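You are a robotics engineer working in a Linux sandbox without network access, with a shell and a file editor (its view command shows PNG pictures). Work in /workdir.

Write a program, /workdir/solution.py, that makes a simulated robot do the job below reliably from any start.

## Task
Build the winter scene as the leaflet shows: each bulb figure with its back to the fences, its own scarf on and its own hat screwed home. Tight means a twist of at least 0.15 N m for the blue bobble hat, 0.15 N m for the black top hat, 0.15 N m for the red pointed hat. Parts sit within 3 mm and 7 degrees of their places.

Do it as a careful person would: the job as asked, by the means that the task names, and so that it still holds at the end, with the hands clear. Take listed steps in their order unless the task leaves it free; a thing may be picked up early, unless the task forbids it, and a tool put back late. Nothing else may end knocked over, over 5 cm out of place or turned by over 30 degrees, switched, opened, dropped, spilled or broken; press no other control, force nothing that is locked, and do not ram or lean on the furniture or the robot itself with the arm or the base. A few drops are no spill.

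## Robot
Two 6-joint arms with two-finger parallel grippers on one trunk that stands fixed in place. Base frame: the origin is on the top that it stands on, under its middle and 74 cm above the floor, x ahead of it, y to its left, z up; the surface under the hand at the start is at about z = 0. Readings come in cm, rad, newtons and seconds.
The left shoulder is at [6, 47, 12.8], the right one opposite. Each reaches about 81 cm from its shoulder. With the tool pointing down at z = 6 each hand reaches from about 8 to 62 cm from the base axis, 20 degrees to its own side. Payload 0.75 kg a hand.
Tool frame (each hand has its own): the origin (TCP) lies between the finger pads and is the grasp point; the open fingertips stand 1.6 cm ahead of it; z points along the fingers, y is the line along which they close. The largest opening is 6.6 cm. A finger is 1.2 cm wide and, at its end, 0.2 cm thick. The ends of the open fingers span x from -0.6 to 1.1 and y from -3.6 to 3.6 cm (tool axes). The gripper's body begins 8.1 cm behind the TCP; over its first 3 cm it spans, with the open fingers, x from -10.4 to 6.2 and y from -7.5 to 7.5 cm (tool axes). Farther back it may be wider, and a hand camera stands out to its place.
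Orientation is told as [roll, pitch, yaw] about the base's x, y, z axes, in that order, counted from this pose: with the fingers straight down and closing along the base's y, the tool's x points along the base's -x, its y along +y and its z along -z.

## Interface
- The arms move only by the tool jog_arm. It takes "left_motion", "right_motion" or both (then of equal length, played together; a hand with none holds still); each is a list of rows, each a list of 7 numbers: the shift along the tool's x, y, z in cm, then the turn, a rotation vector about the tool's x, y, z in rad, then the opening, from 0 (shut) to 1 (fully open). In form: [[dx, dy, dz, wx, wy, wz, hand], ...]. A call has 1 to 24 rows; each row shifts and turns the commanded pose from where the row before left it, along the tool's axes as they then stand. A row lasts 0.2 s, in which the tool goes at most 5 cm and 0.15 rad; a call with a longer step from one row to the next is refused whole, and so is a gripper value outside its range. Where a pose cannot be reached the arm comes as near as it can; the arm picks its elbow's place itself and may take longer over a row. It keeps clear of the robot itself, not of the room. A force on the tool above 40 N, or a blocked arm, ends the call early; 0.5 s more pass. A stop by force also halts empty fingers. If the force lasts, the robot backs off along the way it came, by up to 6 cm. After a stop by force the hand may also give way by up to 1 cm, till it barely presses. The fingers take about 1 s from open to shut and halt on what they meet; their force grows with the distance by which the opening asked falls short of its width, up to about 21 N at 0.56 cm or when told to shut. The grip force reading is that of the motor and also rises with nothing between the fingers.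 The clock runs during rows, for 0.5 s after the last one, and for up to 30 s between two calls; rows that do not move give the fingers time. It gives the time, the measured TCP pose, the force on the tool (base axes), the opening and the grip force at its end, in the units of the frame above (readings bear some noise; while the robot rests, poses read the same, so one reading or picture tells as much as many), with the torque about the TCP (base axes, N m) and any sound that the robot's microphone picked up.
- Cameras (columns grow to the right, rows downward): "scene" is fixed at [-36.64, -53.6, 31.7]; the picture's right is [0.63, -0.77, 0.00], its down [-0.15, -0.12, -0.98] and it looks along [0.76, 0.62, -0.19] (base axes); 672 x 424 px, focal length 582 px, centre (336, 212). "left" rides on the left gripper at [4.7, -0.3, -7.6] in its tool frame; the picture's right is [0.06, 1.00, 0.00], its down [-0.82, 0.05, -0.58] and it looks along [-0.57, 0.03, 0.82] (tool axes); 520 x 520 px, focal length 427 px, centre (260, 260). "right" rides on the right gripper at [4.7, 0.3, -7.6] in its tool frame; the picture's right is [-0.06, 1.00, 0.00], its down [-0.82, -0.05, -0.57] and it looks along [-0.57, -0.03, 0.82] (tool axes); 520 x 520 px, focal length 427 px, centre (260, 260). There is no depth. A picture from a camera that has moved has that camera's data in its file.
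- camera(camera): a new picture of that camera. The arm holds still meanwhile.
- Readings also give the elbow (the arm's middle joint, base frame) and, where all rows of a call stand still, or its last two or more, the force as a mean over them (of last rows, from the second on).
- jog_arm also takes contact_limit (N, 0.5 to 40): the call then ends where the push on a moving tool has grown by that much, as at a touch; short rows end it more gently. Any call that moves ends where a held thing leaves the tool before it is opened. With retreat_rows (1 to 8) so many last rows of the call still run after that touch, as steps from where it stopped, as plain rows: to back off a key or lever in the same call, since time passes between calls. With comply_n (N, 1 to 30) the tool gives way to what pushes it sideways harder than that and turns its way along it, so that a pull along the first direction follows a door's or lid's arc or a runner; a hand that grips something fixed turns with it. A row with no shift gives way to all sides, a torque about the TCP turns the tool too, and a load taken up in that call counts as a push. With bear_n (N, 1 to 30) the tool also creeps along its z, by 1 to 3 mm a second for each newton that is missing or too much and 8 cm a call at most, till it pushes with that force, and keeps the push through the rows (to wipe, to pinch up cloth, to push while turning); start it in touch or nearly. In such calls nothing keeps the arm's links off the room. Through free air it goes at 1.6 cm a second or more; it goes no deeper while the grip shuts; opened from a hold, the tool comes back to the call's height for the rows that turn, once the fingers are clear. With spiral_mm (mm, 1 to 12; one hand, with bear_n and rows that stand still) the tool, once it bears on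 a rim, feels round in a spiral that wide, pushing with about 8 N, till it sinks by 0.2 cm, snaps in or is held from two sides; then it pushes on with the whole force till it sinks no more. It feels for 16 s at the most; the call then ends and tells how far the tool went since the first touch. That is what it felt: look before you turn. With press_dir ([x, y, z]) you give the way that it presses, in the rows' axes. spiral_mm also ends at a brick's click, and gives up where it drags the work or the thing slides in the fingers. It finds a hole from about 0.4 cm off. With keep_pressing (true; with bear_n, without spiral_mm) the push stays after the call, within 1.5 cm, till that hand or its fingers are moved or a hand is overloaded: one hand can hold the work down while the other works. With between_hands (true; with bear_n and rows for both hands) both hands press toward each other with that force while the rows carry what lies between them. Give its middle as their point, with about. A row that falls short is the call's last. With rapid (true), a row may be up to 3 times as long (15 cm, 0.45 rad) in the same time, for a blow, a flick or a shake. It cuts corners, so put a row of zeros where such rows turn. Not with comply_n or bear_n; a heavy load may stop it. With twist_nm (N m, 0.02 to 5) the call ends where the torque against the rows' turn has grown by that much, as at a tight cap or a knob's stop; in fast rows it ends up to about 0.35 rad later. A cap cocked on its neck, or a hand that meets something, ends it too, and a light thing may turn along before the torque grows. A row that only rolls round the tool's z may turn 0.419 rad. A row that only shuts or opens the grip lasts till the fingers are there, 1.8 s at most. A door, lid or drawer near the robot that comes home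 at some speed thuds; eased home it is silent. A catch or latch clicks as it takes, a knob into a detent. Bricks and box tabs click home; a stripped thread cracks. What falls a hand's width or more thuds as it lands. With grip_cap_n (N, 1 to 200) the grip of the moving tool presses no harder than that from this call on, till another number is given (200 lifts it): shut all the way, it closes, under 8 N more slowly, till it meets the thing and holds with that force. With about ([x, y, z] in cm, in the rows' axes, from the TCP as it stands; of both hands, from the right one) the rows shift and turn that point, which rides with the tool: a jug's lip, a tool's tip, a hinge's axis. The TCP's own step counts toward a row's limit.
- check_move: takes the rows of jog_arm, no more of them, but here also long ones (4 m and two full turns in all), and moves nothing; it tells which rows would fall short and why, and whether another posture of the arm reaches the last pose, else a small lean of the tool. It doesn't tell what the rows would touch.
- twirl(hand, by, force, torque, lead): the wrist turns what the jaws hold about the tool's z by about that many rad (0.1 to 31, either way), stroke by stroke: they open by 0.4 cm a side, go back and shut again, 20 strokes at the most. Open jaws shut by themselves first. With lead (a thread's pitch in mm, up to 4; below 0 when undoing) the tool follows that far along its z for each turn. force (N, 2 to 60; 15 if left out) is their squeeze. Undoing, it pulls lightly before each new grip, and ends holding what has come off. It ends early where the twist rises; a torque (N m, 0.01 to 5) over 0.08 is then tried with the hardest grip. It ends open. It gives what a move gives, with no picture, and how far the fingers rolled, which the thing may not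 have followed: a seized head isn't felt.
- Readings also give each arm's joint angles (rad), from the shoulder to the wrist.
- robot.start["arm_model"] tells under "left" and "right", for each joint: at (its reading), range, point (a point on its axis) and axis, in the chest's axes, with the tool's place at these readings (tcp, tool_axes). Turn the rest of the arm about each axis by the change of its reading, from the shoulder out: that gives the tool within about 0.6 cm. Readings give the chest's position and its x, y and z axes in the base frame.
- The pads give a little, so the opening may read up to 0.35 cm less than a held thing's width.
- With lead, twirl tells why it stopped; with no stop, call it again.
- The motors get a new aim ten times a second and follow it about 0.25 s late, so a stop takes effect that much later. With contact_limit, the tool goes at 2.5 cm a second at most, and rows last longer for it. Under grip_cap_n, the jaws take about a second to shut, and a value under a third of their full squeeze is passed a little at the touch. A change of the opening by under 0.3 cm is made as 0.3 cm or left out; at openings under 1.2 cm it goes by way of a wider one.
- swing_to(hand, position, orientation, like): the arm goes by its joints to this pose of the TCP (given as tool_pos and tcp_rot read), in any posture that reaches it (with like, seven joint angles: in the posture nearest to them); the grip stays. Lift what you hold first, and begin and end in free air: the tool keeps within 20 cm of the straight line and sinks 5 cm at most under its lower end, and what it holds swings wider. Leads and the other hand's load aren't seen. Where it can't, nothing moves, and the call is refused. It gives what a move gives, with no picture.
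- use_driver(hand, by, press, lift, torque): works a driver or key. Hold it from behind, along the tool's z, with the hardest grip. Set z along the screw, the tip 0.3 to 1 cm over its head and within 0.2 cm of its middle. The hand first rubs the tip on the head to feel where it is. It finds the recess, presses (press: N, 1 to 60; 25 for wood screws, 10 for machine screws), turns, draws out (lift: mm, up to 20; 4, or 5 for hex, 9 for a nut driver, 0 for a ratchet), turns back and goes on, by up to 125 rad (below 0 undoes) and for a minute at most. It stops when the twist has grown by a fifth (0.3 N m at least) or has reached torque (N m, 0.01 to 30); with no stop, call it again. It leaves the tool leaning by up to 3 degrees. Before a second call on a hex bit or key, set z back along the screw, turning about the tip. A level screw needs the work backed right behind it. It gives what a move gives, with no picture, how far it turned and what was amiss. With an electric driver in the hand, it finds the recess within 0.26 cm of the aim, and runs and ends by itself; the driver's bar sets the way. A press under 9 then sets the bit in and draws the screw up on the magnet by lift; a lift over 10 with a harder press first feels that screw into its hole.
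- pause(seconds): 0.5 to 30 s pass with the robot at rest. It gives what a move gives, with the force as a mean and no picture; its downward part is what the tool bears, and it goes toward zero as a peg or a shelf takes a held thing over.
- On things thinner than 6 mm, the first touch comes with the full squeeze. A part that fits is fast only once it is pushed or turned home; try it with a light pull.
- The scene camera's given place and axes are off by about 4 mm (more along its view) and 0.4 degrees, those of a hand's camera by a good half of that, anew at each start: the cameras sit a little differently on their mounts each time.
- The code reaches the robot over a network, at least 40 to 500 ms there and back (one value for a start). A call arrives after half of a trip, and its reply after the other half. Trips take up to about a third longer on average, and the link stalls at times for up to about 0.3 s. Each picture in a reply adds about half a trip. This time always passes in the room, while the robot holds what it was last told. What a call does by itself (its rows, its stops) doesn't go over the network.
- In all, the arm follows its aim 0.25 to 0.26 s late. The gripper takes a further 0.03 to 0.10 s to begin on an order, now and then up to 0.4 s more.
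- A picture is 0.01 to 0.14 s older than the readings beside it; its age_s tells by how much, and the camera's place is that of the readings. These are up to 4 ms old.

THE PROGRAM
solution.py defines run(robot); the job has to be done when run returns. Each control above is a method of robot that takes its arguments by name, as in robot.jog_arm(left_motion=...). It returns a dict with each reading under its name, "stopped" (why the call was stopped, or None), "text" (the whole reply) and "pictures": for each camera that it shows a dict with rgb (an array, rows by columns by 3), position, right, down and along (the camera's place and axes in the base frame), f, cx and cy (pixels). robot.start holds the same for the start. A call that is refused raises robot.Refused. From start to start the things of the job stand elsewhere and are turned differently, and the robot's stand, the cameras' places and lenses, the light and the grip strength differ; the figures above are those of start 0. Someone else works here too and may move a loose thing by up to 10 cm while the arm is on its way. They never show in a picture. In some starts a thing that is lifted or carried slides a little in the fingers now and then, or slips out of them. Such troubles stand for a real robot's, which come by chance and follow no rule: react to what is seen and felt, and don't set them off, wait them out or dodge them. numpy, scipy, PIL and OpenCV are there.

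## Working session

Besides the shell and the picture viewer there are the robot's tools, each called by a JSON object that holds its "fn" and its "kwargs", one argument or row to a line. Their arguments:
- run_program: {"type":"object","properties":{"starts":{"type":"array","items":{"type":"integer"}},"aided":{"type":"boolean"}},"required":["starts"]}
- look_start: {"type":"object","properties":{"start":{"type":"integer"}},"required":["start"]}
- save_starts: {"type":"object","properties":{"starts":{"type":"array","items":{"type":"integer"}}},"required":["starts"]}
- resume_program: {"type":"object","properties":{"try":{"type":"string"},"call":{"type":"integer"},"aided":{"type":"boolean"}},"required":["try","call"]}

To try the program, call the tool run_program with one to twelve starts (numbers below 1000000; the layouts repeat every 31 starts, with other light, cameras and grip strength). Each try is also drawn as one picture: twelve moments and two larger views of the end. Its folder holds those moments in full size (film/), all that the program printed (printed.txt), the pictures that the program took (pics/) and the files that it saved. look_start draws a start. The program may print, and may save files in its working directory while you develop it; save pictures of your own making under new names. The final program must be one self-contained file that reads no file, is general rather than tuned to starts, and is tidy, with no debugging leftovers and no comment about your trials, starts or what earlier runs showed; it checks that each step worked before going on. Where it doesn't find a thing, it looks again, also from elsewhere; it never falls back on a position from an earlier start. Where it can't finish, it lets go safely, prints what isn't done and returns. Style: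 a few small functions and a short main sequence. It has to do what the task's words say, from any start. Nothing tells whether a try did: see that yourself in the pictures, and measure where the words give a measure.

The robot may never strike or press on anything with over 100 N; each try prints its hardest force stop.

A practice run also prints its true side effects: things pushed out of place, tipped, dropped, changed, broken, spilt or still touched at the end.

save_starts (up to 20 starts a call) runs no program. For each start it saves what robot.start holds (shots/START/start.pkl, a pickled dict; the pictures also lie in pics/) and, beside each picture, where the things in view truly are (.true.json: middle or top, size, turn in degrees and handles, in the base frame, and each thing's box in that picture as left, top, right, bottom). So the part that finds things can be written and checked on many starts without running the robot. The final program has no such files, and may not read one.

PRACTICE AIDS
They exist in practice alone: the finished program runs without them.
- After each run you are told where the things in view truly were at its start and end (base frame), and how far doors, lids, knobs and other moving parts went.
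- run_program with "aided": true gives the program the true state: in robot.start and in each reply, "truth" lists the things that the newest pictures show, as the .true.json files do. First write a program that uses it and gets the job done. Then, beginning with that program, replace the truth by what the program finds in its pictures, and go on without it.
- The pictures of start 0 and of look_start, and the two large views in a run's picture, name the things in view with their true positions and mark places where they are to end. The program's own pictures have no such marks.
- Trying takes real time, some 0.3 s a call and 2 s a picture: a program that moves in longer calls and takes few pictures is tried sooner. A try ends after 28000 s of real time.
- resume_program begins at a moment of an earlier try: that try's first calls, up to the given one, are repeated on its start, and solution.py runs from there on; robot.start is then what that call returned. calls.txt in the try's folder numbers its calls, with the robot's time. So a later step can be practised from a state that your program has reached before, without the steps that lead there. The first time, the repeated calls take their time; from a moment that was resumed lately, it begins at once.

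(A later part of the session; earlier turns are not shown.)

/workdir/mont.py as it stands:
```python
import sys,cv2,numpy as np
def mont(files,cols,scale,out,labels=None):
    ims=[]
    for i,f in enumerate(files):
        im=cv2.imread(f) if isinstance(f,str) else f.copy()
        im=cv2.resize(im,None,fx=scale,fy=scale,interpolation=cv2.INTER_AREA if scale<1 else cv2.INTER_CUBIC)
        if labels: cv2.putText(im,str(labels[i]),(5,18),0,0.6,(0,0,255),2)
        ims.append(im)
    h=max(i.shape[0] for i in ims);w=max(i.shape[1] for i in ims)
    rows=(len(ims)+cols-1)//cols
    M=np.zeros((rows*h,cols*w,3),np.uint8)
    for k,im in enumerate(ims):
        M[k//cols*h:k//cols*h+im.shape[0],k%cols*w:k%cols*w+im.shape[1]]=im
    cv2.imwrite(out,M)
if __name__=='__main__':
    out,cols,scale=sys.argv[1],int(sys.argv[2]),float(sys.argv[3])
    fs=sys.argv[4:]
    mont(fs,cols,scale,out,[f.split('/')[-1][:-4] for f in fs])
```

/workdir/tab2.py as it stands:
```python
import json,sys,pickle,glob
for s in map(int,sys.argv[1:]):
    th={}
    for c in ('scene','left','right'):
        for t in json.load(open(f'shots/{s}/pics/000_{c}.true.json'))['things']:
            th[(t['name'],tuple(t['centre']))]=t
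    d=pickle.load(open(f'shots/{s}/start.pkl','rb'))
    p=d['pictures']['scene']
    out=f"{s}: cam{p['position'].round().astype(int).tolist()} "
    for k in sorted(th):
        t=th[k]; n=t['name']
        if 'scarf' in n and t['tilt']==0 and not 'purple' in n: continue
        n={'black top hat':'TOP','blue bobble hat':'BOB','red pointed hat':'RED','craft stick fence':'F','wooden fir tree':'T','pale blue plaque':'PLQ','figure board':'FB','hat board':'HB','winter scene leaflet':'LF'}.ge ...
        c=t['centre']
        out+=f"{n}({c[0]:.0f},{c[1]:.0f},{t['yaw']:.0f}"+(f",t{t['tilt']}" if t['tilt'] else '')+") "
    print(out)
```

View /workdir/v/a.png

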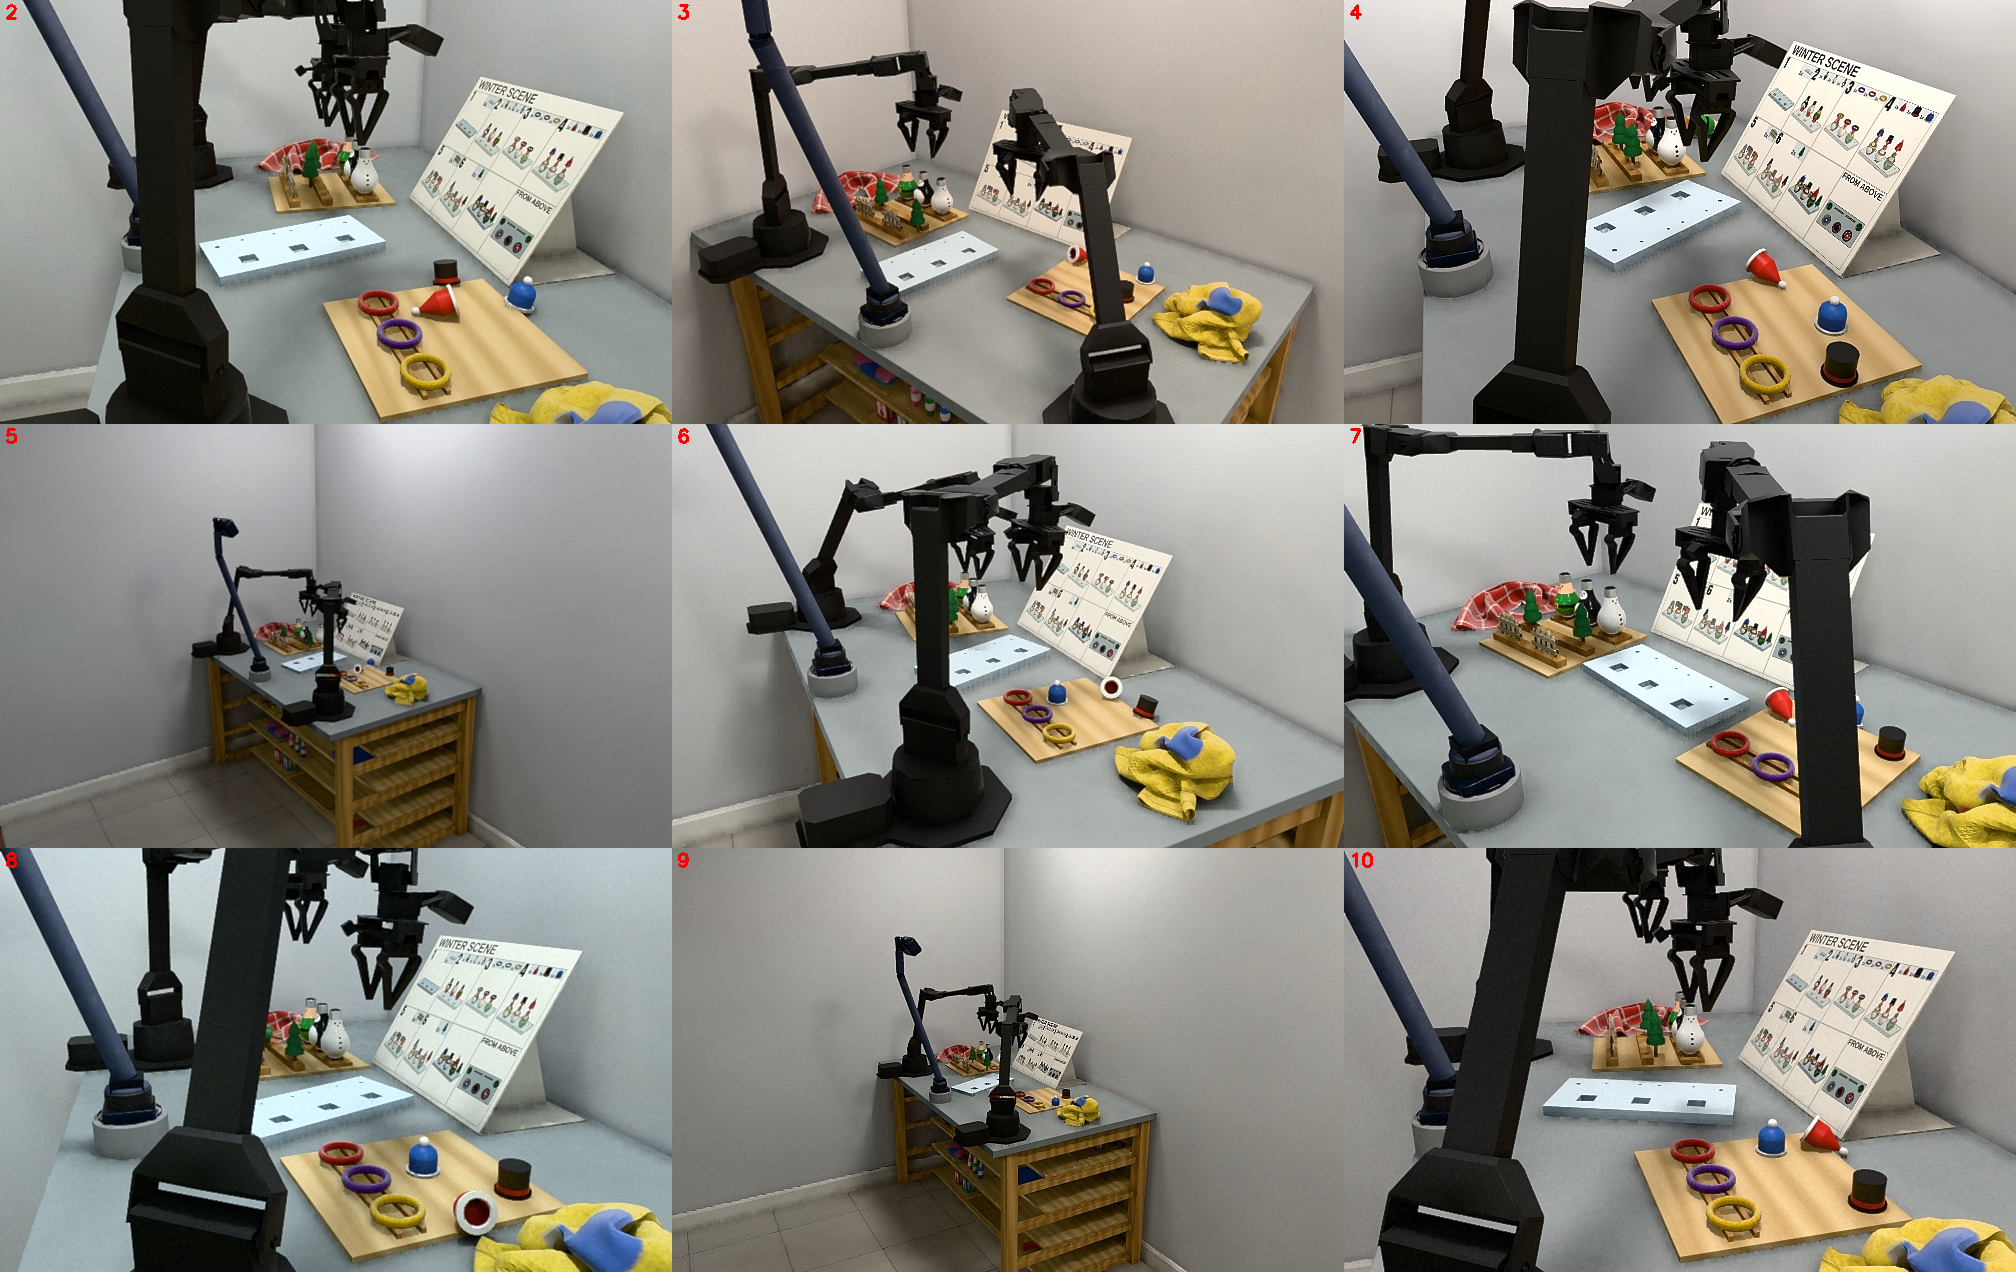

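View /workdir/v/b.png

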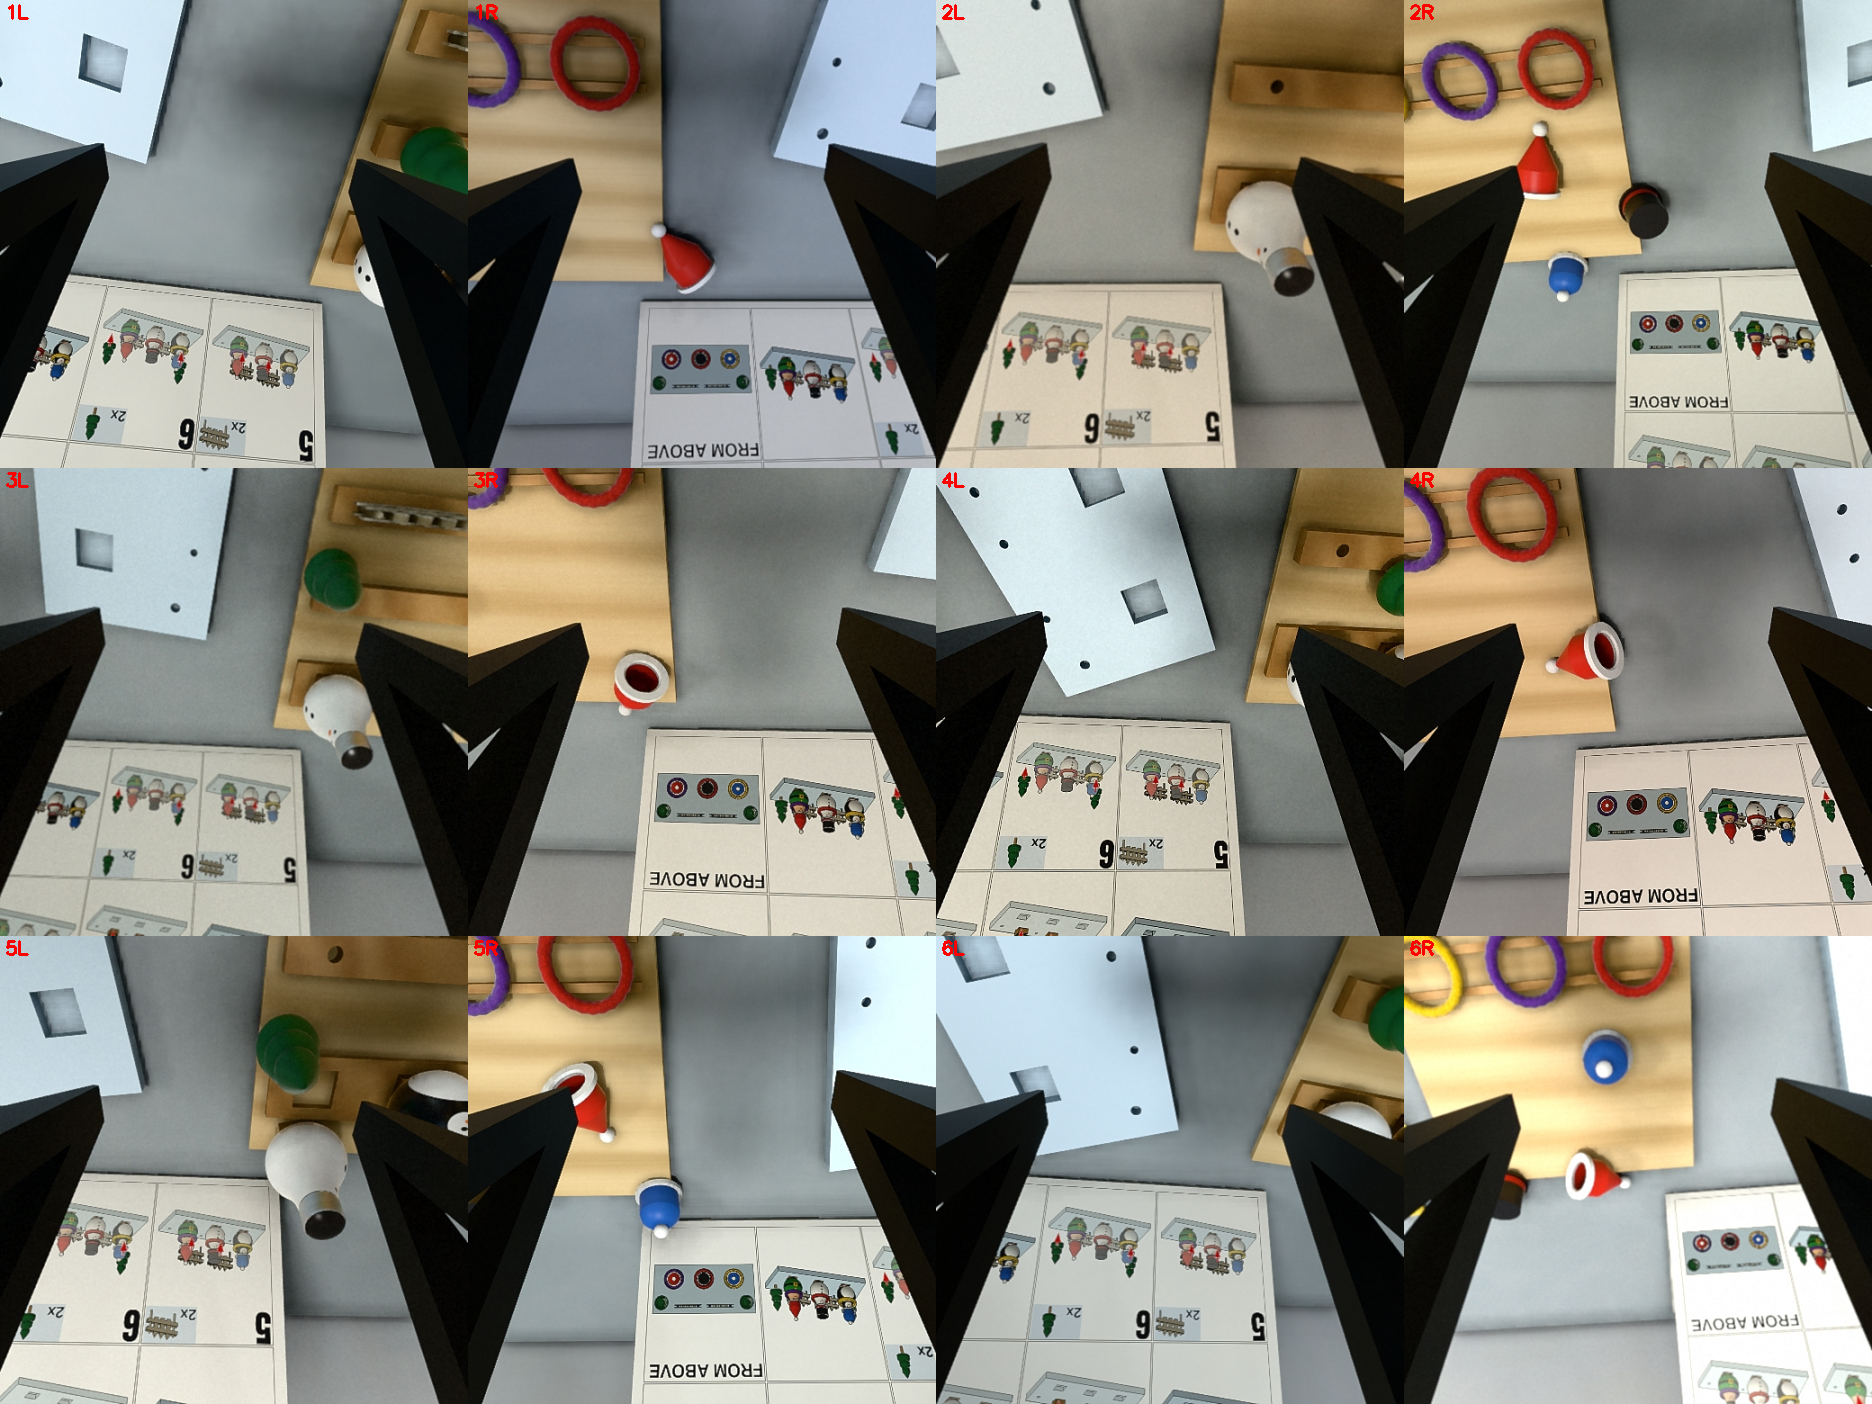

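```bash
cd /workdir; sed -i "s/t\['yaw'\]:.0f/t.get('yaw',999):.0f/; s/if t\['tilt'\] else/if t.get('tilt') else/; s/and t\['tilt'\]==0/and t.get('tilt')==0/" tab2.py; python3 tab2.py $(seq 8 33); python3 - <<'E'
import json
for s in range(40):
  for c in ('scene','left','right'):
    for t in json.load(open(f'/workdir/shots/{s}/pics/000_{c}.true.json'))['things']:
        if 'yaw' not in t: print(s,t)
E
```

```text
8: cam[4, -82, 33] TOP(42,-29,88) BOB(35,-22,40) elf(38,45,-86) FB(32,37,-86) HB(32,-23,-86) PLQ(29,5,20) pen(39,38,-86) pur(26,-24,94) RED(34,-33,172,t109) sno(40,30,4) LF(58,9,-89) T(27,45,-151,t71) T(31,29,94) yel(38,-47,999) 
9: cam[-97, -230, 89] TOP(50,-26,126) BOB(40,-33,161) F(28,32,-90) F(28,44,-90) elf(44,45,-90) FB(37,38,-90) HB(38,-23,-89) PLQ(26,8,19) pen(44,38,-90) pur(32,-23,91) sno(48,29,102) LF(63,8,-90) T(37,42,-103) T(38,28,-130) 
10: cam[12, -82, 34] TOP(47,-30,-96) BOB(42,-15,-77) F(28,34,-98) F(29,45,-98) elf(45,45,-98) HB(37,-22,-90) PLQ(29,8,-22) pen(44,37,-98) pur(31,-22,90) RED(50,-16,46,t118) sno(43,30,-8) LF(63,8,-90) T(37,33,-113) T(38,46,-150) 
11: cam[-28, -58, 42] TOP(50,-24,-115) BOB(40,-15,124) F(28,36,-90) F(28,48,-90) elf(44,50,-90) FB(37,42,-90) HB(37,-18,-90) PLQ(28,12,-22) pen(44,42,-90) pur(31,-18,90) RED(47,-7,156,t118) sno(44,35,0) T(33,33,-122) T(35,50,90) 
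12: cam[-27, -58, 49] TOP(41,-23,138) BOB(51,-29,-7,t16) F(28,32,-90) F(28,44,-90) elf(44,45,-90) FB(37,38,-90) HB(37,-22,-90) PLQ(35,8,-164) pen(44,38,-90) pur(31,-22,90) RED(48,-15,14,t109) sno(44,30,0) T(28,17,-93,t101) T(37,33,118) 
13: cam[4, -82, 32] TOP(48,-32,65) BOB(24,-12,71,t20) F(28,32,-90) F(28,44,-90) elf(44,45,-90) FB(37,38,-90) HB(38,-22,-94) PLQ(33,7,0) pen(44,38,-90) pur(32,-22,86) RED(39,-32,-29,t109) sno(44,30,0) T(35,30,90) T(35,46,90) 
14: cam[-9, 2, 66] TOP(46,-26,117,t18) BOB(43,-11,164) F(22,36,-90) F(23,48,-90) elf(57,54,86,t104) HB(32,-18,-90) PLQ(26,17,-179) pen(57,48,72,t104) pur(26,-18,90) RED(34,-9,-160,t109) sno(38,35,0) LF(58,12,-90) T(30,34,90) T(36,49,86) 
15: cam[3, -78, 43] TOP(43,-33,149) BOB(23,-13,83,t16) F(28,32,-90) elf(44,45,-90) FB(37,38,-90) HB(37,-22,-88) PLQ(34,9,-7) pen(44,38,-90) pur(31,-22,92) RED(37,-17,-123,t109) sno(44,30,0) LF(63,10,-91) T(33,29,-113) T(51,49,-178) 
16: cam[-30, -62, 48] TOP(42,-36,-163) BOB(49,-32,156) F(28,23,-91) F(28,35,-91) elf(44,36,-91) FB(37,29,-91) HB(37,-32,-89) PLQ(30,-4,-147) pen(44,28,-91) pur(31,-32,91) RED(39,-26,19,t109) sno(44,21,-1) T(37,26,-151) T(37,35,106) 
17: cam[-44, -134, 70] TOP(50,-21,-13) BOB(42,-31,-116) F(28,34,-93) F(29,46,-93) elf(45,47,-93) FB(38,39,-93) HB(38,-23,-94) PLQ(27,10,-39) pen(45,39,-93) pur(32,-22,86) RED(39,-10,-23,t97) sno(44,32,-3) T(35,32,87) T(36,48,87) 
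18: cam[-58, -175, 107] TOP(42,-33,101) BOB(40,-23,46) F(23,32,-90) F(23,44,-90) elf(39,45,-90) FB(32,38,-90) HB(32,-22,-90) PLQ(27,7,85) pen(39,38,-90) pur(26,-22,90) RED(47,-14,65,t109) sno(44,28,-3) T(30,46,90) T(32,27,-163) 
19: cam[-3, -109, 41] TOP(46,-15,-168) BOB(49,-22,19) F(29,36,-89) elf(44,50,-89) FB(38,42,-89) HB(37,-18,-90) PLQ(26,12,-95) pen(44,42,-89) pur(31,-18,90) RED(39,-17,-171,t109) sno(45,35,1) LF(63,12,-90) T(35,50,91) T(36,34,91) 
20: cam[-62, -176, 91] TOP(50,-26,58) BOB(39,-20,-76) F(28,39,-95) F(29,51,-95) elf(45,51,-95) FB(38,44,-95) HB(37,-18,-86) PLQ(26,11,27) pen(45,44,-95) pur(31,-18,94) RED(47,-10,25,t109) sno(44,36,-5) T(32,30,-14) T(38,54,142) 
21: cam[-38, -48, 48] TOP(45,-23,-48) BOB(35,-18,152) F(23,36,-90) F(23,48,-90) elf(39,50,-90) FB(32,42,-90) HB(33,-17,-87) PLQ(27,11,164) pen(39,42,-90) pur(27,-17,93) RED(40,-6,10,t109) sno(39,35,0) T(30,34,90) T(32,47,59) 
22: cam[-55, -82, 63] TOP(49,-30,-46) BOB(48,-16,76) F(28,34,-91) F(28,46,-91) elf(40,49,100) FB(38,40,-91) HB(37,-22,-90) PLQ(27,7,-36) pen(49,39,157) pur(31,-22,90) RED(38,-14,-167,t109) sno(47,16,-162,t104) LF(63,8,-90) T(35,32,89) T(37,37,-85) 
23: cam[-42, -144, 55] TOP(47,-40,-100) BOB(40,-39,-23) F(29,35,-88) F(29,23,-88) elf(62,36,39,t104) FB(38,29,-88) HB(38,-32,-90) PLQ(34,-2,-72) pur(32,-32,90) RED(46,-26,-122,t109) sno(45,22,2) LF(63,-2,-90) T(36,37,92) T(36,21,92) 
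24: cam[7, -76, 45] TOP(39,-30,86) BOB(40,-22,-10) F(28,32,-90) F(28,44,-90) elf(44,45,-90) FB(37,38,-90) HB(37,-23,-85) PLQ(28,5,-168) pen(44,38,-90) pur(31,-24,95) RED(47,-17,-34,t109) sno(44,30,0) T(37,34,68) T(40,44,-123,t101) 
25: cam[-8, -111, 51] TOP(40,-32,-37) BOB(49,-31,-66) elf(45,45,-94) FB(37,38,-94) HB(37,-22,-90) PLQ(32,8,163) pen(44,37,-94) pur(31,-22,90) RED(48,-20,-94,t109) sno(44,30,-4) LF(63,4,-90) T(33,28,-115) T(38,43,73) yel(43,-47,999) 
26: cam[-55, -112, 98] TOP(35,-23,-137) BOB(44,-26,2) F(23,32,-91) F(24,44,-91) elf(40,45,-91) HB(32,-22,-90) PLQ(26,8,135) pen(39,38,-91) pur(26,-22,90) RED(43,-19,-65,t109) sno(39,30,-1) LF(58,8,-90) T(30,30,89) T(31,46,89) 
27: cam[14, -79, 37] TOP(41,-29,175) BOB(48,-24,-176) F(28,32,-91) F(29,44,-91) elf(45,45,-91) FB(38,38,-91) HB(38,-23,-89) PLQ(38,7,-88) pen(45,38,-91) pur(32,-23,91) RED(18,-18,-22,t109) sno(44,30,-1) T(36,46,89) T(38,38,-177) 
28: cam[-74, -174, 83] TOP(44,-29,-29) BOB(48,-22,-168) F(29,29,-90) F(29,41,-90) elf(50,44,-122) FB(38,35,-90) HB(37,-28,-90) PLQ(29,0,-171) pen(45,35,-90) pur(31,-28,90) RED(38,-14,-23,t97) sno(45,27,0) T(37,22,-179) T(39,40,1) 
29: cam[-23, -57, 50] TOP(37,-26,86) BOB(51,-25,115,t21) F(28,42,-82) F(29,31,-82) elf(47,50,91) HB(37,-22,-90) PLQ(34,10,-21) pen(44,39,-82) pur(31,-22,90) RED(39,-19,-8,t109) sno(45,31,8) LF(63,8,-90) T(36,30,98) T(37,49,110) 
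30: cam[-112, -214, 105] TOP(34,-14,0) BOB(45,-24,-178) F(23,32,-90,t3) F(24,44,-90) elf(40,45,-90) FB(32,38,-90) HB(32,-22,-90) PLQ(30,9,-15) pen(40,38,-90) RED(37,-21,2,t109) red(34,64,999) sno(39,30,0) LF(58,8,-90) T(21,21,77,t101) T(32,37,-143) 
31: cam[-30, -60, 32] TOP(23,-10,83,t14) BOB(48,-17,-9) F(28,43,-89) F(28,31,-89) elf(44,45,-89) FB(37,37,-89) HB(37,-22,-90) PLQ(27,6,-8) pen(44,37,-89) pur(31,-22,90) RED(42,-12,80,t109) sno(44,30,1) T(35,50,1) T(36,29,91) 
32: cam[-3, -120, 43] TOP(47,-36,86) BOB(46,-28,4) F(29,28,-91) F(29,40,-91) elf(51,44,68) FB(38,34,-91) HB(38,-28,-90) PLQ(24,2,169) pen(45,34,-91) pur(32,-28,90) RED(46,-15,-51,t97) sno(45,26,-1) T(36,26,89) T(38,35,-143) 
33: cam[4, -88, 36] TOP(45,-20,82,t17) BOB(53,-29,-68,t15) F(28,22,-93) F(28,34,-93) elf(44,35,-93) FB(37,28,-93) HB(38,-34,-88) PLQ(24,-2,13) pen(44,27,-93) pur(32,-34,92) RED(39,-29,-102,t109) sno(44,20,-3) T(33,30,-165) T(35,36,87) 
8 {'name': 'yellow t-shirt', 'centre': [38.2, -46.9, 3.1], 'corners': [[30.5, -56.7, 1.9], [40.4, -55.7, 7.4], [48.6, -39.8, 0.2], [33.3, -37.6, 0.1]], 'top_z': 10.1, 'own_corners': [[39.3, -50.1, 0.9], [40.0, -47.5, 0.1], [46.8, -41.1, 0.1], [28.2, -49.6, 0.2]], 'lies_open': 0.21, 'neck': [36.5, -42.5, 0.2], 'box': [474, 355, 672, 424]}
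8 {'name': 'yellow t-shirt', 'centre': [38.2, -46.9, 3.1], 'corners': [[30.5, -56.7, 1.9], [40.4, -55.7, 7.4], [48.6, -39.8, 0.2], [33.3, -37.6, 0.1]], 'top_z': 10.1, 'own_corners': [[39.3, -50.1, 0.9], [40.0, -47.5, 0.1], [46.8, -41.1, 0.1], [28.2, -49.6, 0.2]], 'lies_open': 0.21, 'neck': [36.5, -42.5, 0.2]}
8 {'name': 'yellow t-shirt', 'centre': [38.2, -46.9, 3.1], 'corners': [[30.5, -56.7, 1.9], [40.4, -55.7, 7.4], [48.6, -39.8, 0.2], [33.3, -37.6, 0.1]], 'top_z': 10.1, 'own_corners': [[39.3, -50.1, 0.9], [40.0, -47.5, 0.1], [46.8, -41.1, 0.1], [28.2, -49.6, 0.2]], 'lies_open': 0.21, 'neck': [36.5, -42.5, 0.2]}
25 {'name': 'yellow t-shirt', 'centre': [43.2, -46.9, 3.1], 'corners': [[35.6, -56.7, 1.8], [45.3, -55.7, 7.4], [53.6, -39.8, 0.2], [38.3, -37.6, 0.1]], 'top_z': 10.0, 'own_corners': [[44.3, -50.1, 0.9], [45.0, -47.5, 0.1], [51.8, -41.1, 0.1], [33.2, -49.6, 0.2]], 'lies_open': 0.21, 'neck': [41.5, -42.5, 0.2], 'box': [423, 301, 544, 401]}
25 {'name': 'yellow t-shirt', 'centre': [43.2, -46.9, 3.1], 'corners': [[35.6, -56.7, 1.8], [45.3, -55.7, 7.4], [53.6, -39.8, 0.2], [38.3, -37.6, 0.1]], 'top_z': 10.0, 'own_corners': [[44.3, -50.1, 0.9], [45.0, -47.5, 0.1], [51.8, -41.1, 0.1], [33.2, -49.6, 0.2]], 'lies_open': 0.21, 'neck': [41.5, -42.5, 0.2]}
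25 {'name': 'yellow t-shirt', 'centre': [43.2, -46.9, 3.1], 'corners': [[35.6, -56.7, 1.8], [45.3, -55.7, 7.4], [53.6, -39.8, 0.2], [38.3, -37.6, 0.1]], 'top_z': 10.0, 'own_corners': [[44.3, -50.1, 0.9], [45.0, -47.5, 0.1], [51.8, -41.1, 0.1], [33.2, -49.6, 0.2]], 'lies_open': 0.21, 'neck': [41.5, -42.5, 0.2]}
30 {'name': 'red tea towel', 'centre': [34.1, 63.6, 1.7], 'corners': [[18.9, 62.5, 1.2], [20.4, 56.9, 0.9], [52.9, 63.5, 0.1], [53.7, 64.6, 0.1]], 'top_z': 5.3, 'own_corners': [[34.8, 54.3, 0.8], [17.1, 60.2, 0.9], [53.7, 64.6, 0.1], [33.8, 54.5, 0.1]], 'lies_open': 0.37, 'box': [257, 198, 308, 218]}
30 {'name': 'red tea towel', 'centre': [34.1, 63.6, 1.7], 'corners': [[18.9, 62.5, 1.2], [20.4, 56.9, 0.9], [52.9, 63.5, 0.1], [53.7, 64.6, 0.1]], 'top_z': 5.3, 'own_corners': [[34.8, 54.3, 0.8], [17.1, 60.2, 0.9], [53.7, 64.6, 0.1], [33.8, 54.5, 0.1]], 'lies_open': 0.37}
30 {'name': 'red tea towel', 'centre': [34.1, 63.6, 1.7], 'corners': [[18.9, 62.5, 1.2], [20.4, 56.9, 0.9], [52.9, 63.5, 0.1], [53.7, 64.6, 0.1]], 'top_z': 5.3, 'own_corners': [[34.8, 54.3, 0.8], [17.1, 60.2, 0.9], [53.7, 64.6, 0.1], [33.8, 54.5, 0.1]], 'lies_open': 0.37}
```

```bash
cd /workdir; mkdir -p exp; cat > exp/base0.py <<'E'
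import numpy as np, cv2, json, pickle, time, os
from scipy.spatial.transform import Rotation as Rot
R0=np.diag([-1.,1,-1])
def rpy2R(r): return Rot.from_euler('xyz',r).as_matrix()@R0
def R2rpy(R): return Rot.from_matrix(R@R0).as_euler('xyz')
def ori(yaw=0,pitch=0,roll=0): return rpy2R(np.radians([roll,pitch,yaw]))
class Arm:
    def __init__(s,robot,side):
        s.r=robot;s.side=side;s.last=robot.start;s.g=1.0
        s.p,s.R=s.meas()
    def meas(s): return np.array(s.last[s.side+'_tool_pos']),rpy2R(s.last[s.side+'_tcp_rot'])
    def rows(s,p,R,step=3.,rstep=.14):
        p=np.array(p,float)
        w=Rot.from_matrix(s.R.T@R).as_rotvec()
        n=int(max(1,np.ceil(np.linalg.norm(p-s.p)/step),np.ceil(np.linalg.norm(w)/rstep)))
        d=(p-s.p)/n;rows=[];Rc=s.R
        for i in range(n):
            rows.append(list(Rc.T@d)+list(w/n)+[s.g]);Rc=Rc@Rot.from_rotvec(w/n).as_matrix()
        return [[float(x) for x in r] for r in rows]
    def go(s,p,R=None,step=3.,**k):
        if R is None:R=s.R
        rows=s.rows(p,R,step)
        for i in range(0,len(rows),24):
            s.last=s.r.jog_arm(**{s.side+'_motion':rows[i:i+24]},**k)
        s.p,s.R=np.array(p,float),R
        m,Rm=s.meas()
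        print(s.side,'t',s.last['time_s'],'cmd',np.round(s.p,2),'err',np.round(m-s.p,2),np.round(np.degrees(Rot.from_matrix(Rm@s.R.T).as_rotvec()),1),'F',s.last[s.side+'_force'],s.last['stopped'],list(s.last.get('pictures',{})))
        return s.last
    def grip(s,g,**k):
        s.g=g
        s.last=s.r.jog_arm(**{s.side+'_motion':[[0,0,0,0,0,0,g]]},**k);return s.last
    def look_from(s,c,t,up=None):
        # put the camera at c looking at t, tool y horizontal
        c=np.array(c,float);d=np.array(t,float)-c;d/=np.linalg.norm(d)
        yaw=np.degrees(np.arctan2(d[1],d[0])) if up is None else up
        h=d[0]*np.cos(np.radians(yaw))+d[1]*np.sin(np.radians(yaw))
        a=np.degrees(np.arctan2(h,-d[2]))
        R=ori(yaw,-(a-35))
        return s.go(c-R@np.array([4.7,0,-7.6]),R)
E
cat exp/base0.py > solution.py; cat >> solution.py <<'E'
def run(robot):
    print(os.getcwd(), os.listdir('.'))
    L,R=Arm(robot,'left'),Arm(robot,'right')
    log=[]
    def pic(c):
        r=robot.camera(camera=c);log.append(r);return r
    r=R.go([30,-20,28],ori());print(r['text'])
    R.go(R.p);R.go(R.p)
    L.go([30,28,28],ori())
    R.look_from([35,-3,30],[60,-3,18]);r=pic('right');print(r['text'],r.keys())
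    R.look_from([40,-4,28],[62,-4,20]);pic('right')
    R.look_from([40,8,28],[62,8,20]);pic('right')
    R.look_from([40,19,28],[62,19,20]) if 0 else None
    R.look_from([35,-2,22],[55,-2,7]);pic('right')
    R.look_from([35,8,22],[55,8,7]);pic('right')
    pic('scene')
    R.look_from([27,6,40],[27,6,0],0);pic('right');pic('scene')
    R.look_from([17,6,20],[27,6,0],0);pic('right')
    R.look_from([30,-18,30],[38,-18,0],0);pic('right')
    R.look_from([22,-18,18],[38,-18,0],0);pic('right')
    L.look_from([30,37,35],[38,37,0],0);pic('left')
    L.look_from([16,37,22],[38,37,3],0);pic('left')
    L.look_from([36,37,35],[38,37,0],0)
    L.look_from([36,14,22],[38,37,3]);pic('left');pic('scene')
    pickle.dump(log,open('log.pkl','wb'))
E
```

```text
(no output)
```

{"fn": "run_program", "kwargs": {
  "starts": [0],
  "aided": true
}}

```text
start 0: the program ran to its end; ended at 39 s after 32 calls; force stops 0; side effects: none; picture: runs/004_start0/film.png
truly, at the start (base frame, cm): pale blue plaque middle [26.8, 6.3, 0.9], turned -8.0 degrees; penguin bulb middle [44.4, 37.1, 6.6], turned -89.0 degrees; yellow scarf ring middle [31.0, -30.3, 2.0], turned 90.0 degrees; snowman bulb middle [44.5, 29.6, 6.6], turned 1.0 degrees; red scarf ring middle [31.0, -14.7, 2.0], turned 90.0 degrees; elf bulb middle [44.3, 44.6, 6.6], turned -89.0 degrees; purple scarf ring middle [31.0, -22.5, 2.0], turned 90.0 degrees; wooden fir tree middle [35.2, 49.6, 4.9], turned 1.0 degrees; craft stick fence middle [28.4, 42.9, 4.0], turned -89.0 degrees; wooden fir tree middle [35.5, 29.0, 5.7], turned 91.0 degrees; craft stick fence middle [28.5, 30.9, 4.0], turned -89.0 degrees; blue bobble hat middle [48.2, -17.1, 3.1], turned -9.0 degrees; black top hat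 middle [23.2, -10.2, 2.2], turned 83.0 degrees; red pointed hat middle [42.3, -12.0, 2.2], turned 80.0 degrees; figure board middle [37.4, 37.1, 1.2], turned -89.0 degrees; hat board middle [37.0, -22.5, 0.8], turned -90.0 degrees
truly, at the end (base frame, cm): pale blue plaque middle [26.8, 6.2, 0.9], turned -8.0 degrees; penguin bulb middle [44.4, 37.1, 6.6], turned -89.0 degrees; yellow scarf ring middle [31.0, -30.3, 2.0], turned 90.0 degrees; snowman bulb middle [44.5, 29.6, 6.6], turned 1.0 degrees; red scarf ring middle [31.0, -14.7, 2.0], turned 90.0 degrees; elf bulb middle [44.3, 44.6, 6.6], turned -89.0 degrees; purple scarf ring middle [31.0, -22.5, 2.0], turned 90.0 degrees; wooden fir tree middle [35.2, 49.6, 4.9], turned 1.0 degrees; craft stick fence middle [28.4, 42.9, 4.0], turned -89.0 degrees; wooden fir tree middle [35.5, 29.0, 5.7], turned 91.0 degrees; craft stick fence middle [28.5, 30.9, 4.0], turned -89.0 degrees; blue bobble hat middle [48.2, -17.1, 3.1], turned -9.0 degrees; black top hat middle [23.2, -10.2, 2.2], turned 83.0 degrees; red pointed hat middle [44.9, -17.3, 2.2], turned -41.0 degrees; hat board middle [37.0, -22.5, 0.8], turned -90.0 degrees; yellow t-shirt middle [43.2, -46.9, 3.1], its own corners (two of the hem, then the upper outer ends) [[44.3, -50.1, 0.9], [45.0, -47.5, 0.1], [51.8, -41.1, 0.1], [33.2, -49.6, 0.2]], the middle of its top edge [41.5, -42.5, 0.2], 21% lying open
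one []
time_s: 1.9
left_tool_pos: [36.54, 26.1, 25.59]
left_tcp_rot: [0.014, 0.015, 0.0]
left_force: [0.4, 0.3, 0.1]
left_ft_torque: [-0.08, 0.0, -0.04]
left_grip_width: 6.6
left_grip_force: 0.1
left_joint angles: [0.602, 0.056, 0.0, 1.41, -0.002, 1.698, 0.6]
left_elbow: [12.29, 42.7, 42.41]
right_tool_pos: [29.84, -19.8, 27.8]
right_tcp_rot: [0.002, 0.002, 0.004]
right_force: [4.1, 6.3, 4.1]
right_ft_torque: [-0.1, 0.01, -0.11]
right_grip_width: 6.6
right_grip_force: 0.1
right_joint angles: [0.85, 0.023, 0.0, 1.377, 0.003, 1.744, 0.846]
right_elbow: [10.4, -41.99, 42.7]
right joints allow a turn about the tool's z of: [2.094, -3.84]
chest position: [-0.02, 0.01, 12.79]
chest axes: [[1.0, 0.0, 0.0], [0.0, 1.0, 0.0], [0.0, 0.0, 1.0]]
right t 2.9 cmd [ 30. -20.  28.] err [-0.22  0.17 -0.29] [-0.   0.2  0.3] F [4.4, 6.9, 4.5] None []
right t 4.0 cmd [ 30. -20.  28.] err [-0.22  0.15 -0.29] [-0.   0.2  0.2] F [4.7, 5.8, 3.0] None []
left t 5.4 cmd [30. 28. 28.] err [ 0.37  0.   -0.02] [ 0.3  0.1 -0.1] F [6.2, -3.2, 3.9] None []
right t 7.9 cmd [42.82 -3.   25.68] err [-0.09 -0.35  0.12] [ 0.2  0.4 -0.4] F [-6.7, -10.9, -6.7] None []
taken dict_keys(['stopped', 'text', 'taken', 'truth', 'pictures'])
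right t 9.6 cmd [48.21 -4.   24.47] err [-0.23 -0.1   0.35] [ 0.3  0.4 -0.2] F [-5.0, -7.1, -2.2] None []
right t 11.3 cmd [48.21  8.   24.47] err [  0.08 -11.14   0.2 ] [ 0.7  0.1 -0.5] F [1.1, 0.4, 1.8] None []
right t 13.7 cmd [41.83 -2.   16.24] err [ -0.31 -10.74  -0.98] [-0.6  0.7 -0.1] F [6.4, 8.0, 0.7] None []
right t 15.9 cmd [41.83  8.   16.24] err [ -0.03 -11.33  -0.15] [0.1 0.1 0.3] F [-6.0, -10.1, -2.9] None []
right t 18.7 cmd [26.49  6.   31.08] err [ 8.44 -9.63 -8.69] [  0.6 -30.8   0.6] F [-2.2, -4.0, -0.9] None []
right t 22.2 cmd [20.53  6.   11.79] err [19.5  -9.93 -8.41] [  0.5 -30.6  -0.3] F [2.1, 1.2, 1.8] None []
right t 25.6 cmd [ 31.81 -18.    21.25] err [12.55 -9.95 -5.57] [  0.1 -29.2  -0.2] F [0.6, 0.4, -4.3] None []
right t 27.7 cmd [ 27.55 -18.    10.99] err [18.73 -9.85 -4.84] [  1.  -30.7  -1.1] F [0.6, -0.4, 2.2] None []
left t 29.9 cmd [31.49 37.   26.19] err [-0.29 -0.03 -0.02] [ 0.  -0.1  0.2] F [-5.7, 1.9, -4.5] None []
left t 32.3 cmd [22.42 37.   15.78] err [ 0.08 -0.04  0.1 ] [-0.5 -0.   0.2] F [3.0, -3.0, 2.5] None []
left t 34.9 cmd [36.   37.   26.06] err [-0.1  -0.02 -0.08] [-0.1 -0.  -0.1] F [-7.5, 2.0, -4.3] None []
left t 38.1 cmd [36.57 20.54 15.94] err [-0.15  0.31 -0.06] [ 0.1  0.3 -0. ] F [-4.8, 6.1, -2.6] None []
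```

```bash
cd /workdir; ls runs/004_start0 runs/004_start0/*/ ; cat runs/004_start0/calls.txt | cut -c1-300; head -c 600 runs/004_start0/printed.txt; ls pics
```

```text
runs/004_start0:
calls.txt
film
film.png
log.pkl
pics
printed.txt
solution.py

runs/004_start0/film/:
00_0s.png
01_5s.png
02_11s.png
03_11s.png
04_17s.png
05_20s.png
06_26s.png
07_32s.png
08_38s.png
09_38s.png
10_39s.png
11_39s.png

runs/004_start0/pics/:
000_left.json
000_left.png
000_right.json
000_right.png
000_scene.json
000_scene.png
007_right.json
007_right.png
009_right.json
009_right.png
012_right.json
012_right.png
014_right.json
014_right.png
016_right.json
016_right.png
017_scene.json
017_scene.png
019_right.json
019_right.png
020_scene.json
020_scene.png
022_right.json
022_right.png
025_right.json
025_right.png
027_right.json
027_right.png
029_left.json
029_left.png
032_left.json
032_left.png
036_left.json
036_left.png
037_scene.json
037_scene.png
1 1.9 s jog_arm
2 2.9 s jog_arm
3 4.0 s jog_arm
4 5.4 s jog_arm
5 7.9 s jog_arm
6 8.2 s camera
7 9.6 s jog_arm
8 10.0 s camera
9 11.3 s jog_arm
10 11.7 s camera
11 13.7 s jog_arm
12 14.1 s camera
13 15.9 s jog_arm
14 16.2 s camera
15 16.8 s camera
16 18.7 s jog_arm
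17 19.0 s camera
18 19.5 s camera
19 22.2 s jog_arm
20 22.6 s camera
21 25.6 s jog_arm
22 25.9 s camera
23 27.7 s jog_arm
24 28.1 s camera
25 29.9 s jog_arm
26 30.3 s camera
27 32.3 s jog_arm
28 32.6 s camera
29 34.9 s jog_arm
30 38.1 s jog_arm
31 38.5 s camera
32 39.0 s camera
/workdir/runs/004_start0 ['.link', 'solution.py', 'printed.txt', 'pics']
right t 1.9 cmd [ 30. -20.  28.] err [-0.16  0.2  -0.2 ] [0.1 0.1 0.2] F [4.1, 6.3, 4.1] None []
time_s: 1.9
left_tool_pos: [36.54, 26.1, 25.59]
left_tcp_rot: [0.014, 0.015, 0.0]
left_force: [0.4, 0.3, 0.1]
left_ft_torque: [-0.08, 0.0, -0.04]
left_grip_width: 6.6
left_grip_force: 0.1
left_joint angles: [0.602, 0.056, 0.0, 1.41, -0.002, 1.698, 0.6]
left_elbow: [12.29, 42.7, 42.41]
right_tool_pos: [29.84, -19.8, 27.8]
right_tcp_rot: [0.002, 0.002, 0.004]
right_force: [4.1, 6.3, 4.1]
right_ft_torque: [-0.1, 0.01, -0.11]
righ
```

View /workdir/runs/004_start0/film.png

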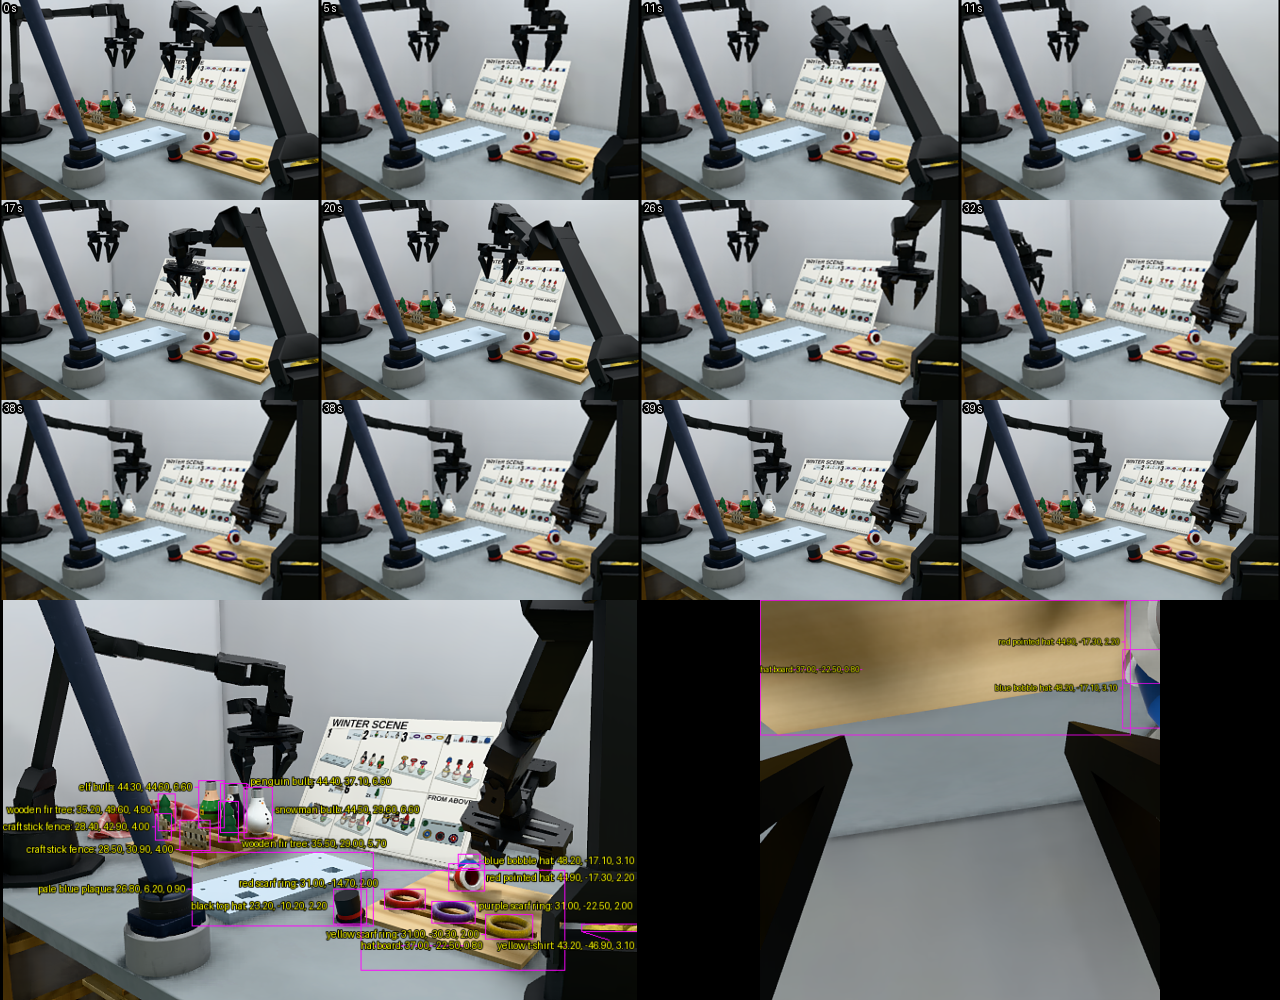

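```bash
cd /workdir; python3 - <<'E'
from mont import *
import glob,pickle
fs=sorted(glob.glob('runs/004_start0/pics/0*_right.png'))[1:6]+sorted(glob.glob('runs/004_start0/pics/0*_left.png'))[1:]
ims=[cv2.imread(f)[::-1,::-1].copy() for f in fs]
mont(ims,4,1,'v/a.png',[f[-13:-4] for f in fs])
log=pickle.load(open('runs/004_start0/log.pkl','rb'))
for r in log:
    print([ (t['centre'],t['yaw']) for t in (r['truth']['things'] if isinstance(r['truth'],dict) else r['truth']) if 'pointed' in t['name']])
print(log[0]['truth'], log[0]['taken'])
print({k:v for k,v in log[0]['pictures']['right'].items() if k!='rgb'})
E
```

```text
[([42.3, -12.0, 2.2], 80.0)]
[([42.3, -12.0, 2.2], 80.0)]
[([42.3, -12.0, 2.2], 80.0)]
[([42.3, -12.0, 2.2], 80.0)]
[([42.3, -12.0, 2.2], 80.0)]
[([42.3, -12.0, 2.2], 80.0)]
[([42.3, -12.0, 2.2], 80.0)]
[([42.3, -12.0, 2.2], 80.0)]
[([42.3, -12.0, 2.2], 80.0)]
[([44.9, -17.3, 2.2], -42.0)]
[([44.9, -17.3, 2.2], -41.0)]
[([44.9, -17.3, 2.2], -41.0)]
[([44.9, -17.3, 2.2], -41.0)]
[([44.9, -17.3, 2.2], -41.0)]
[([44.9, -17.3, 2.2], -41.0)]
[{'name': 'pale blue plaque', 'centre': [26.8, 6.3, 0.9], 'size': [30.0, 14.0, 1.8], 'yaw': -8.0, 'tilt': 0, 'foot_top_z': [0.0, 1.8]}, {'name': 'penguin bulb', 'centre': [44.4, 37.1, 6.6], 'size': [6.0, 6.0, 11.5], 'yaw': -89.0, 'tilt': 0, 'foot_top_z': [0.8, 12.3]}, {'name': 'yellow scarf ring', 'centre': [31.0, -30.3, 2.0], 'size': [5.8, 5.5, 1.0], 'yaw': 90.0, 'tilt': 0, 'foot_top_z': [1.5, 2.5]}, {'name': 'snowman bulb', 'centre': [44.5, 29.6, 6.6], 'size': [6.0, 6.0, 11.5], 'yaw': 1.0, 'tilt': 0, 'foot_top_z': [0.8, 12.3]}, {'name': 'red scarf ring', 'centre': [31.0, -14.7, 2.0], 'size': [5.8, 5.5, 1.0], 'yaw': 90.0, 'tilt': 0, 'foot_top_z': [1.5, 2.5]}, {'name': 'elf bulb', 'centre': [44.3, 44.6, 6.6], 'size': [6.0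, 6.0, 11.5], 'yaw': -89.0, 'tilt': 0, 'foot_top_z': [0.8, 12.3]}, {'name': 'purple scarf ring', 'centre': [31.0, -22.5, 2.0], 'size': [5.8, 5.5, 1.0], 'yaw': 90.0, 'tilt': 0, 'foot_top_z': [1.5, 2.5]}, {'name': 'wooden fir tree', 'centre': [35.2, 49.6, 4.9], 'size': [4.0, 4.0, 9.8], 'yaw': 1.0, 'tilt': 0, 'foot_top_z': [0.0, 9.8]}, {'name': 'craft stick fence', 'centre': [28.4, 42.9, 4.0], 'size': [7.8, 0.8, 6.4], 'yaw': -89.0, 'tilt': 0, 'foot_top_z': [0.8, 7.2]}, {'name': 'wooden fir tree', 'centre': [35.5, 29.0, 5.7], 'size': [4.0, 4.0, 9.8], 'yaw': 91.0, 'tilt': 0, 'foot_top_z': [0.8, 10.6]}, {'name': 'craft stick fence', 'centre': [28.5, 30.9, 4.0], 'size': [7.8, 0.8, 6.4], 'yaw': -89.0, 'tilt': 0, 'foot_top_z': [0.8, 7.2]}, {'name': 'blue bobble hat', 'centre': [48.2, -17.1, 3.1], 'size': [4.3, 4.1, 4.6], 'yaw': -9.0, 'tilt': 0, 'foot_top_z': [0.8, 5.4]}, {'name': 'black top hat', 'centre': [23.2, -10.2, 2.2], 'size': [4.3, 4.1, 3.4], 'yaw': 83.0, 'tilt': 14, 'foot_top_z': [-0.2, 4.5]}, {'name': 'red pointed hat', 'centre': [42.3, -12.0, 2.2], 'size': [4.3, 4.1, 6.2], 'yaw': 80.0, 'tilt': 109, 'foot_top_z': [-1.0, 5.4]}, {'name': 'winter scene leaflet', 'centre': [63.0, 7.5, 13.3], 'size': [42.0, 19.3, 26.5], 'yaw': -90.0, 'tilt': 0, 'foot_top_z': [0.0, 26.5]}, {'name': 'figure board', 'centre': [37.4, 37.1, 1.2], 'size': [24.0, 26.0, 2.3], 'yaw': -89.0, 'tilt': 0, 'foot_top_z': [0.0, 2.3]}] 
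{'position': array([34.96, -3.  , 30.14]), 'right': array([0.0607, 0.9977, 0.0314]), 'down': array([ 0.4344, -0.0547,  0.899 ]), 'along': array([ 0.8986, -0.0409, -0.4368]), 'f': 426.9, 'cx': 260.0, 'cy': 260.0, 'age_s': 0.12}
```

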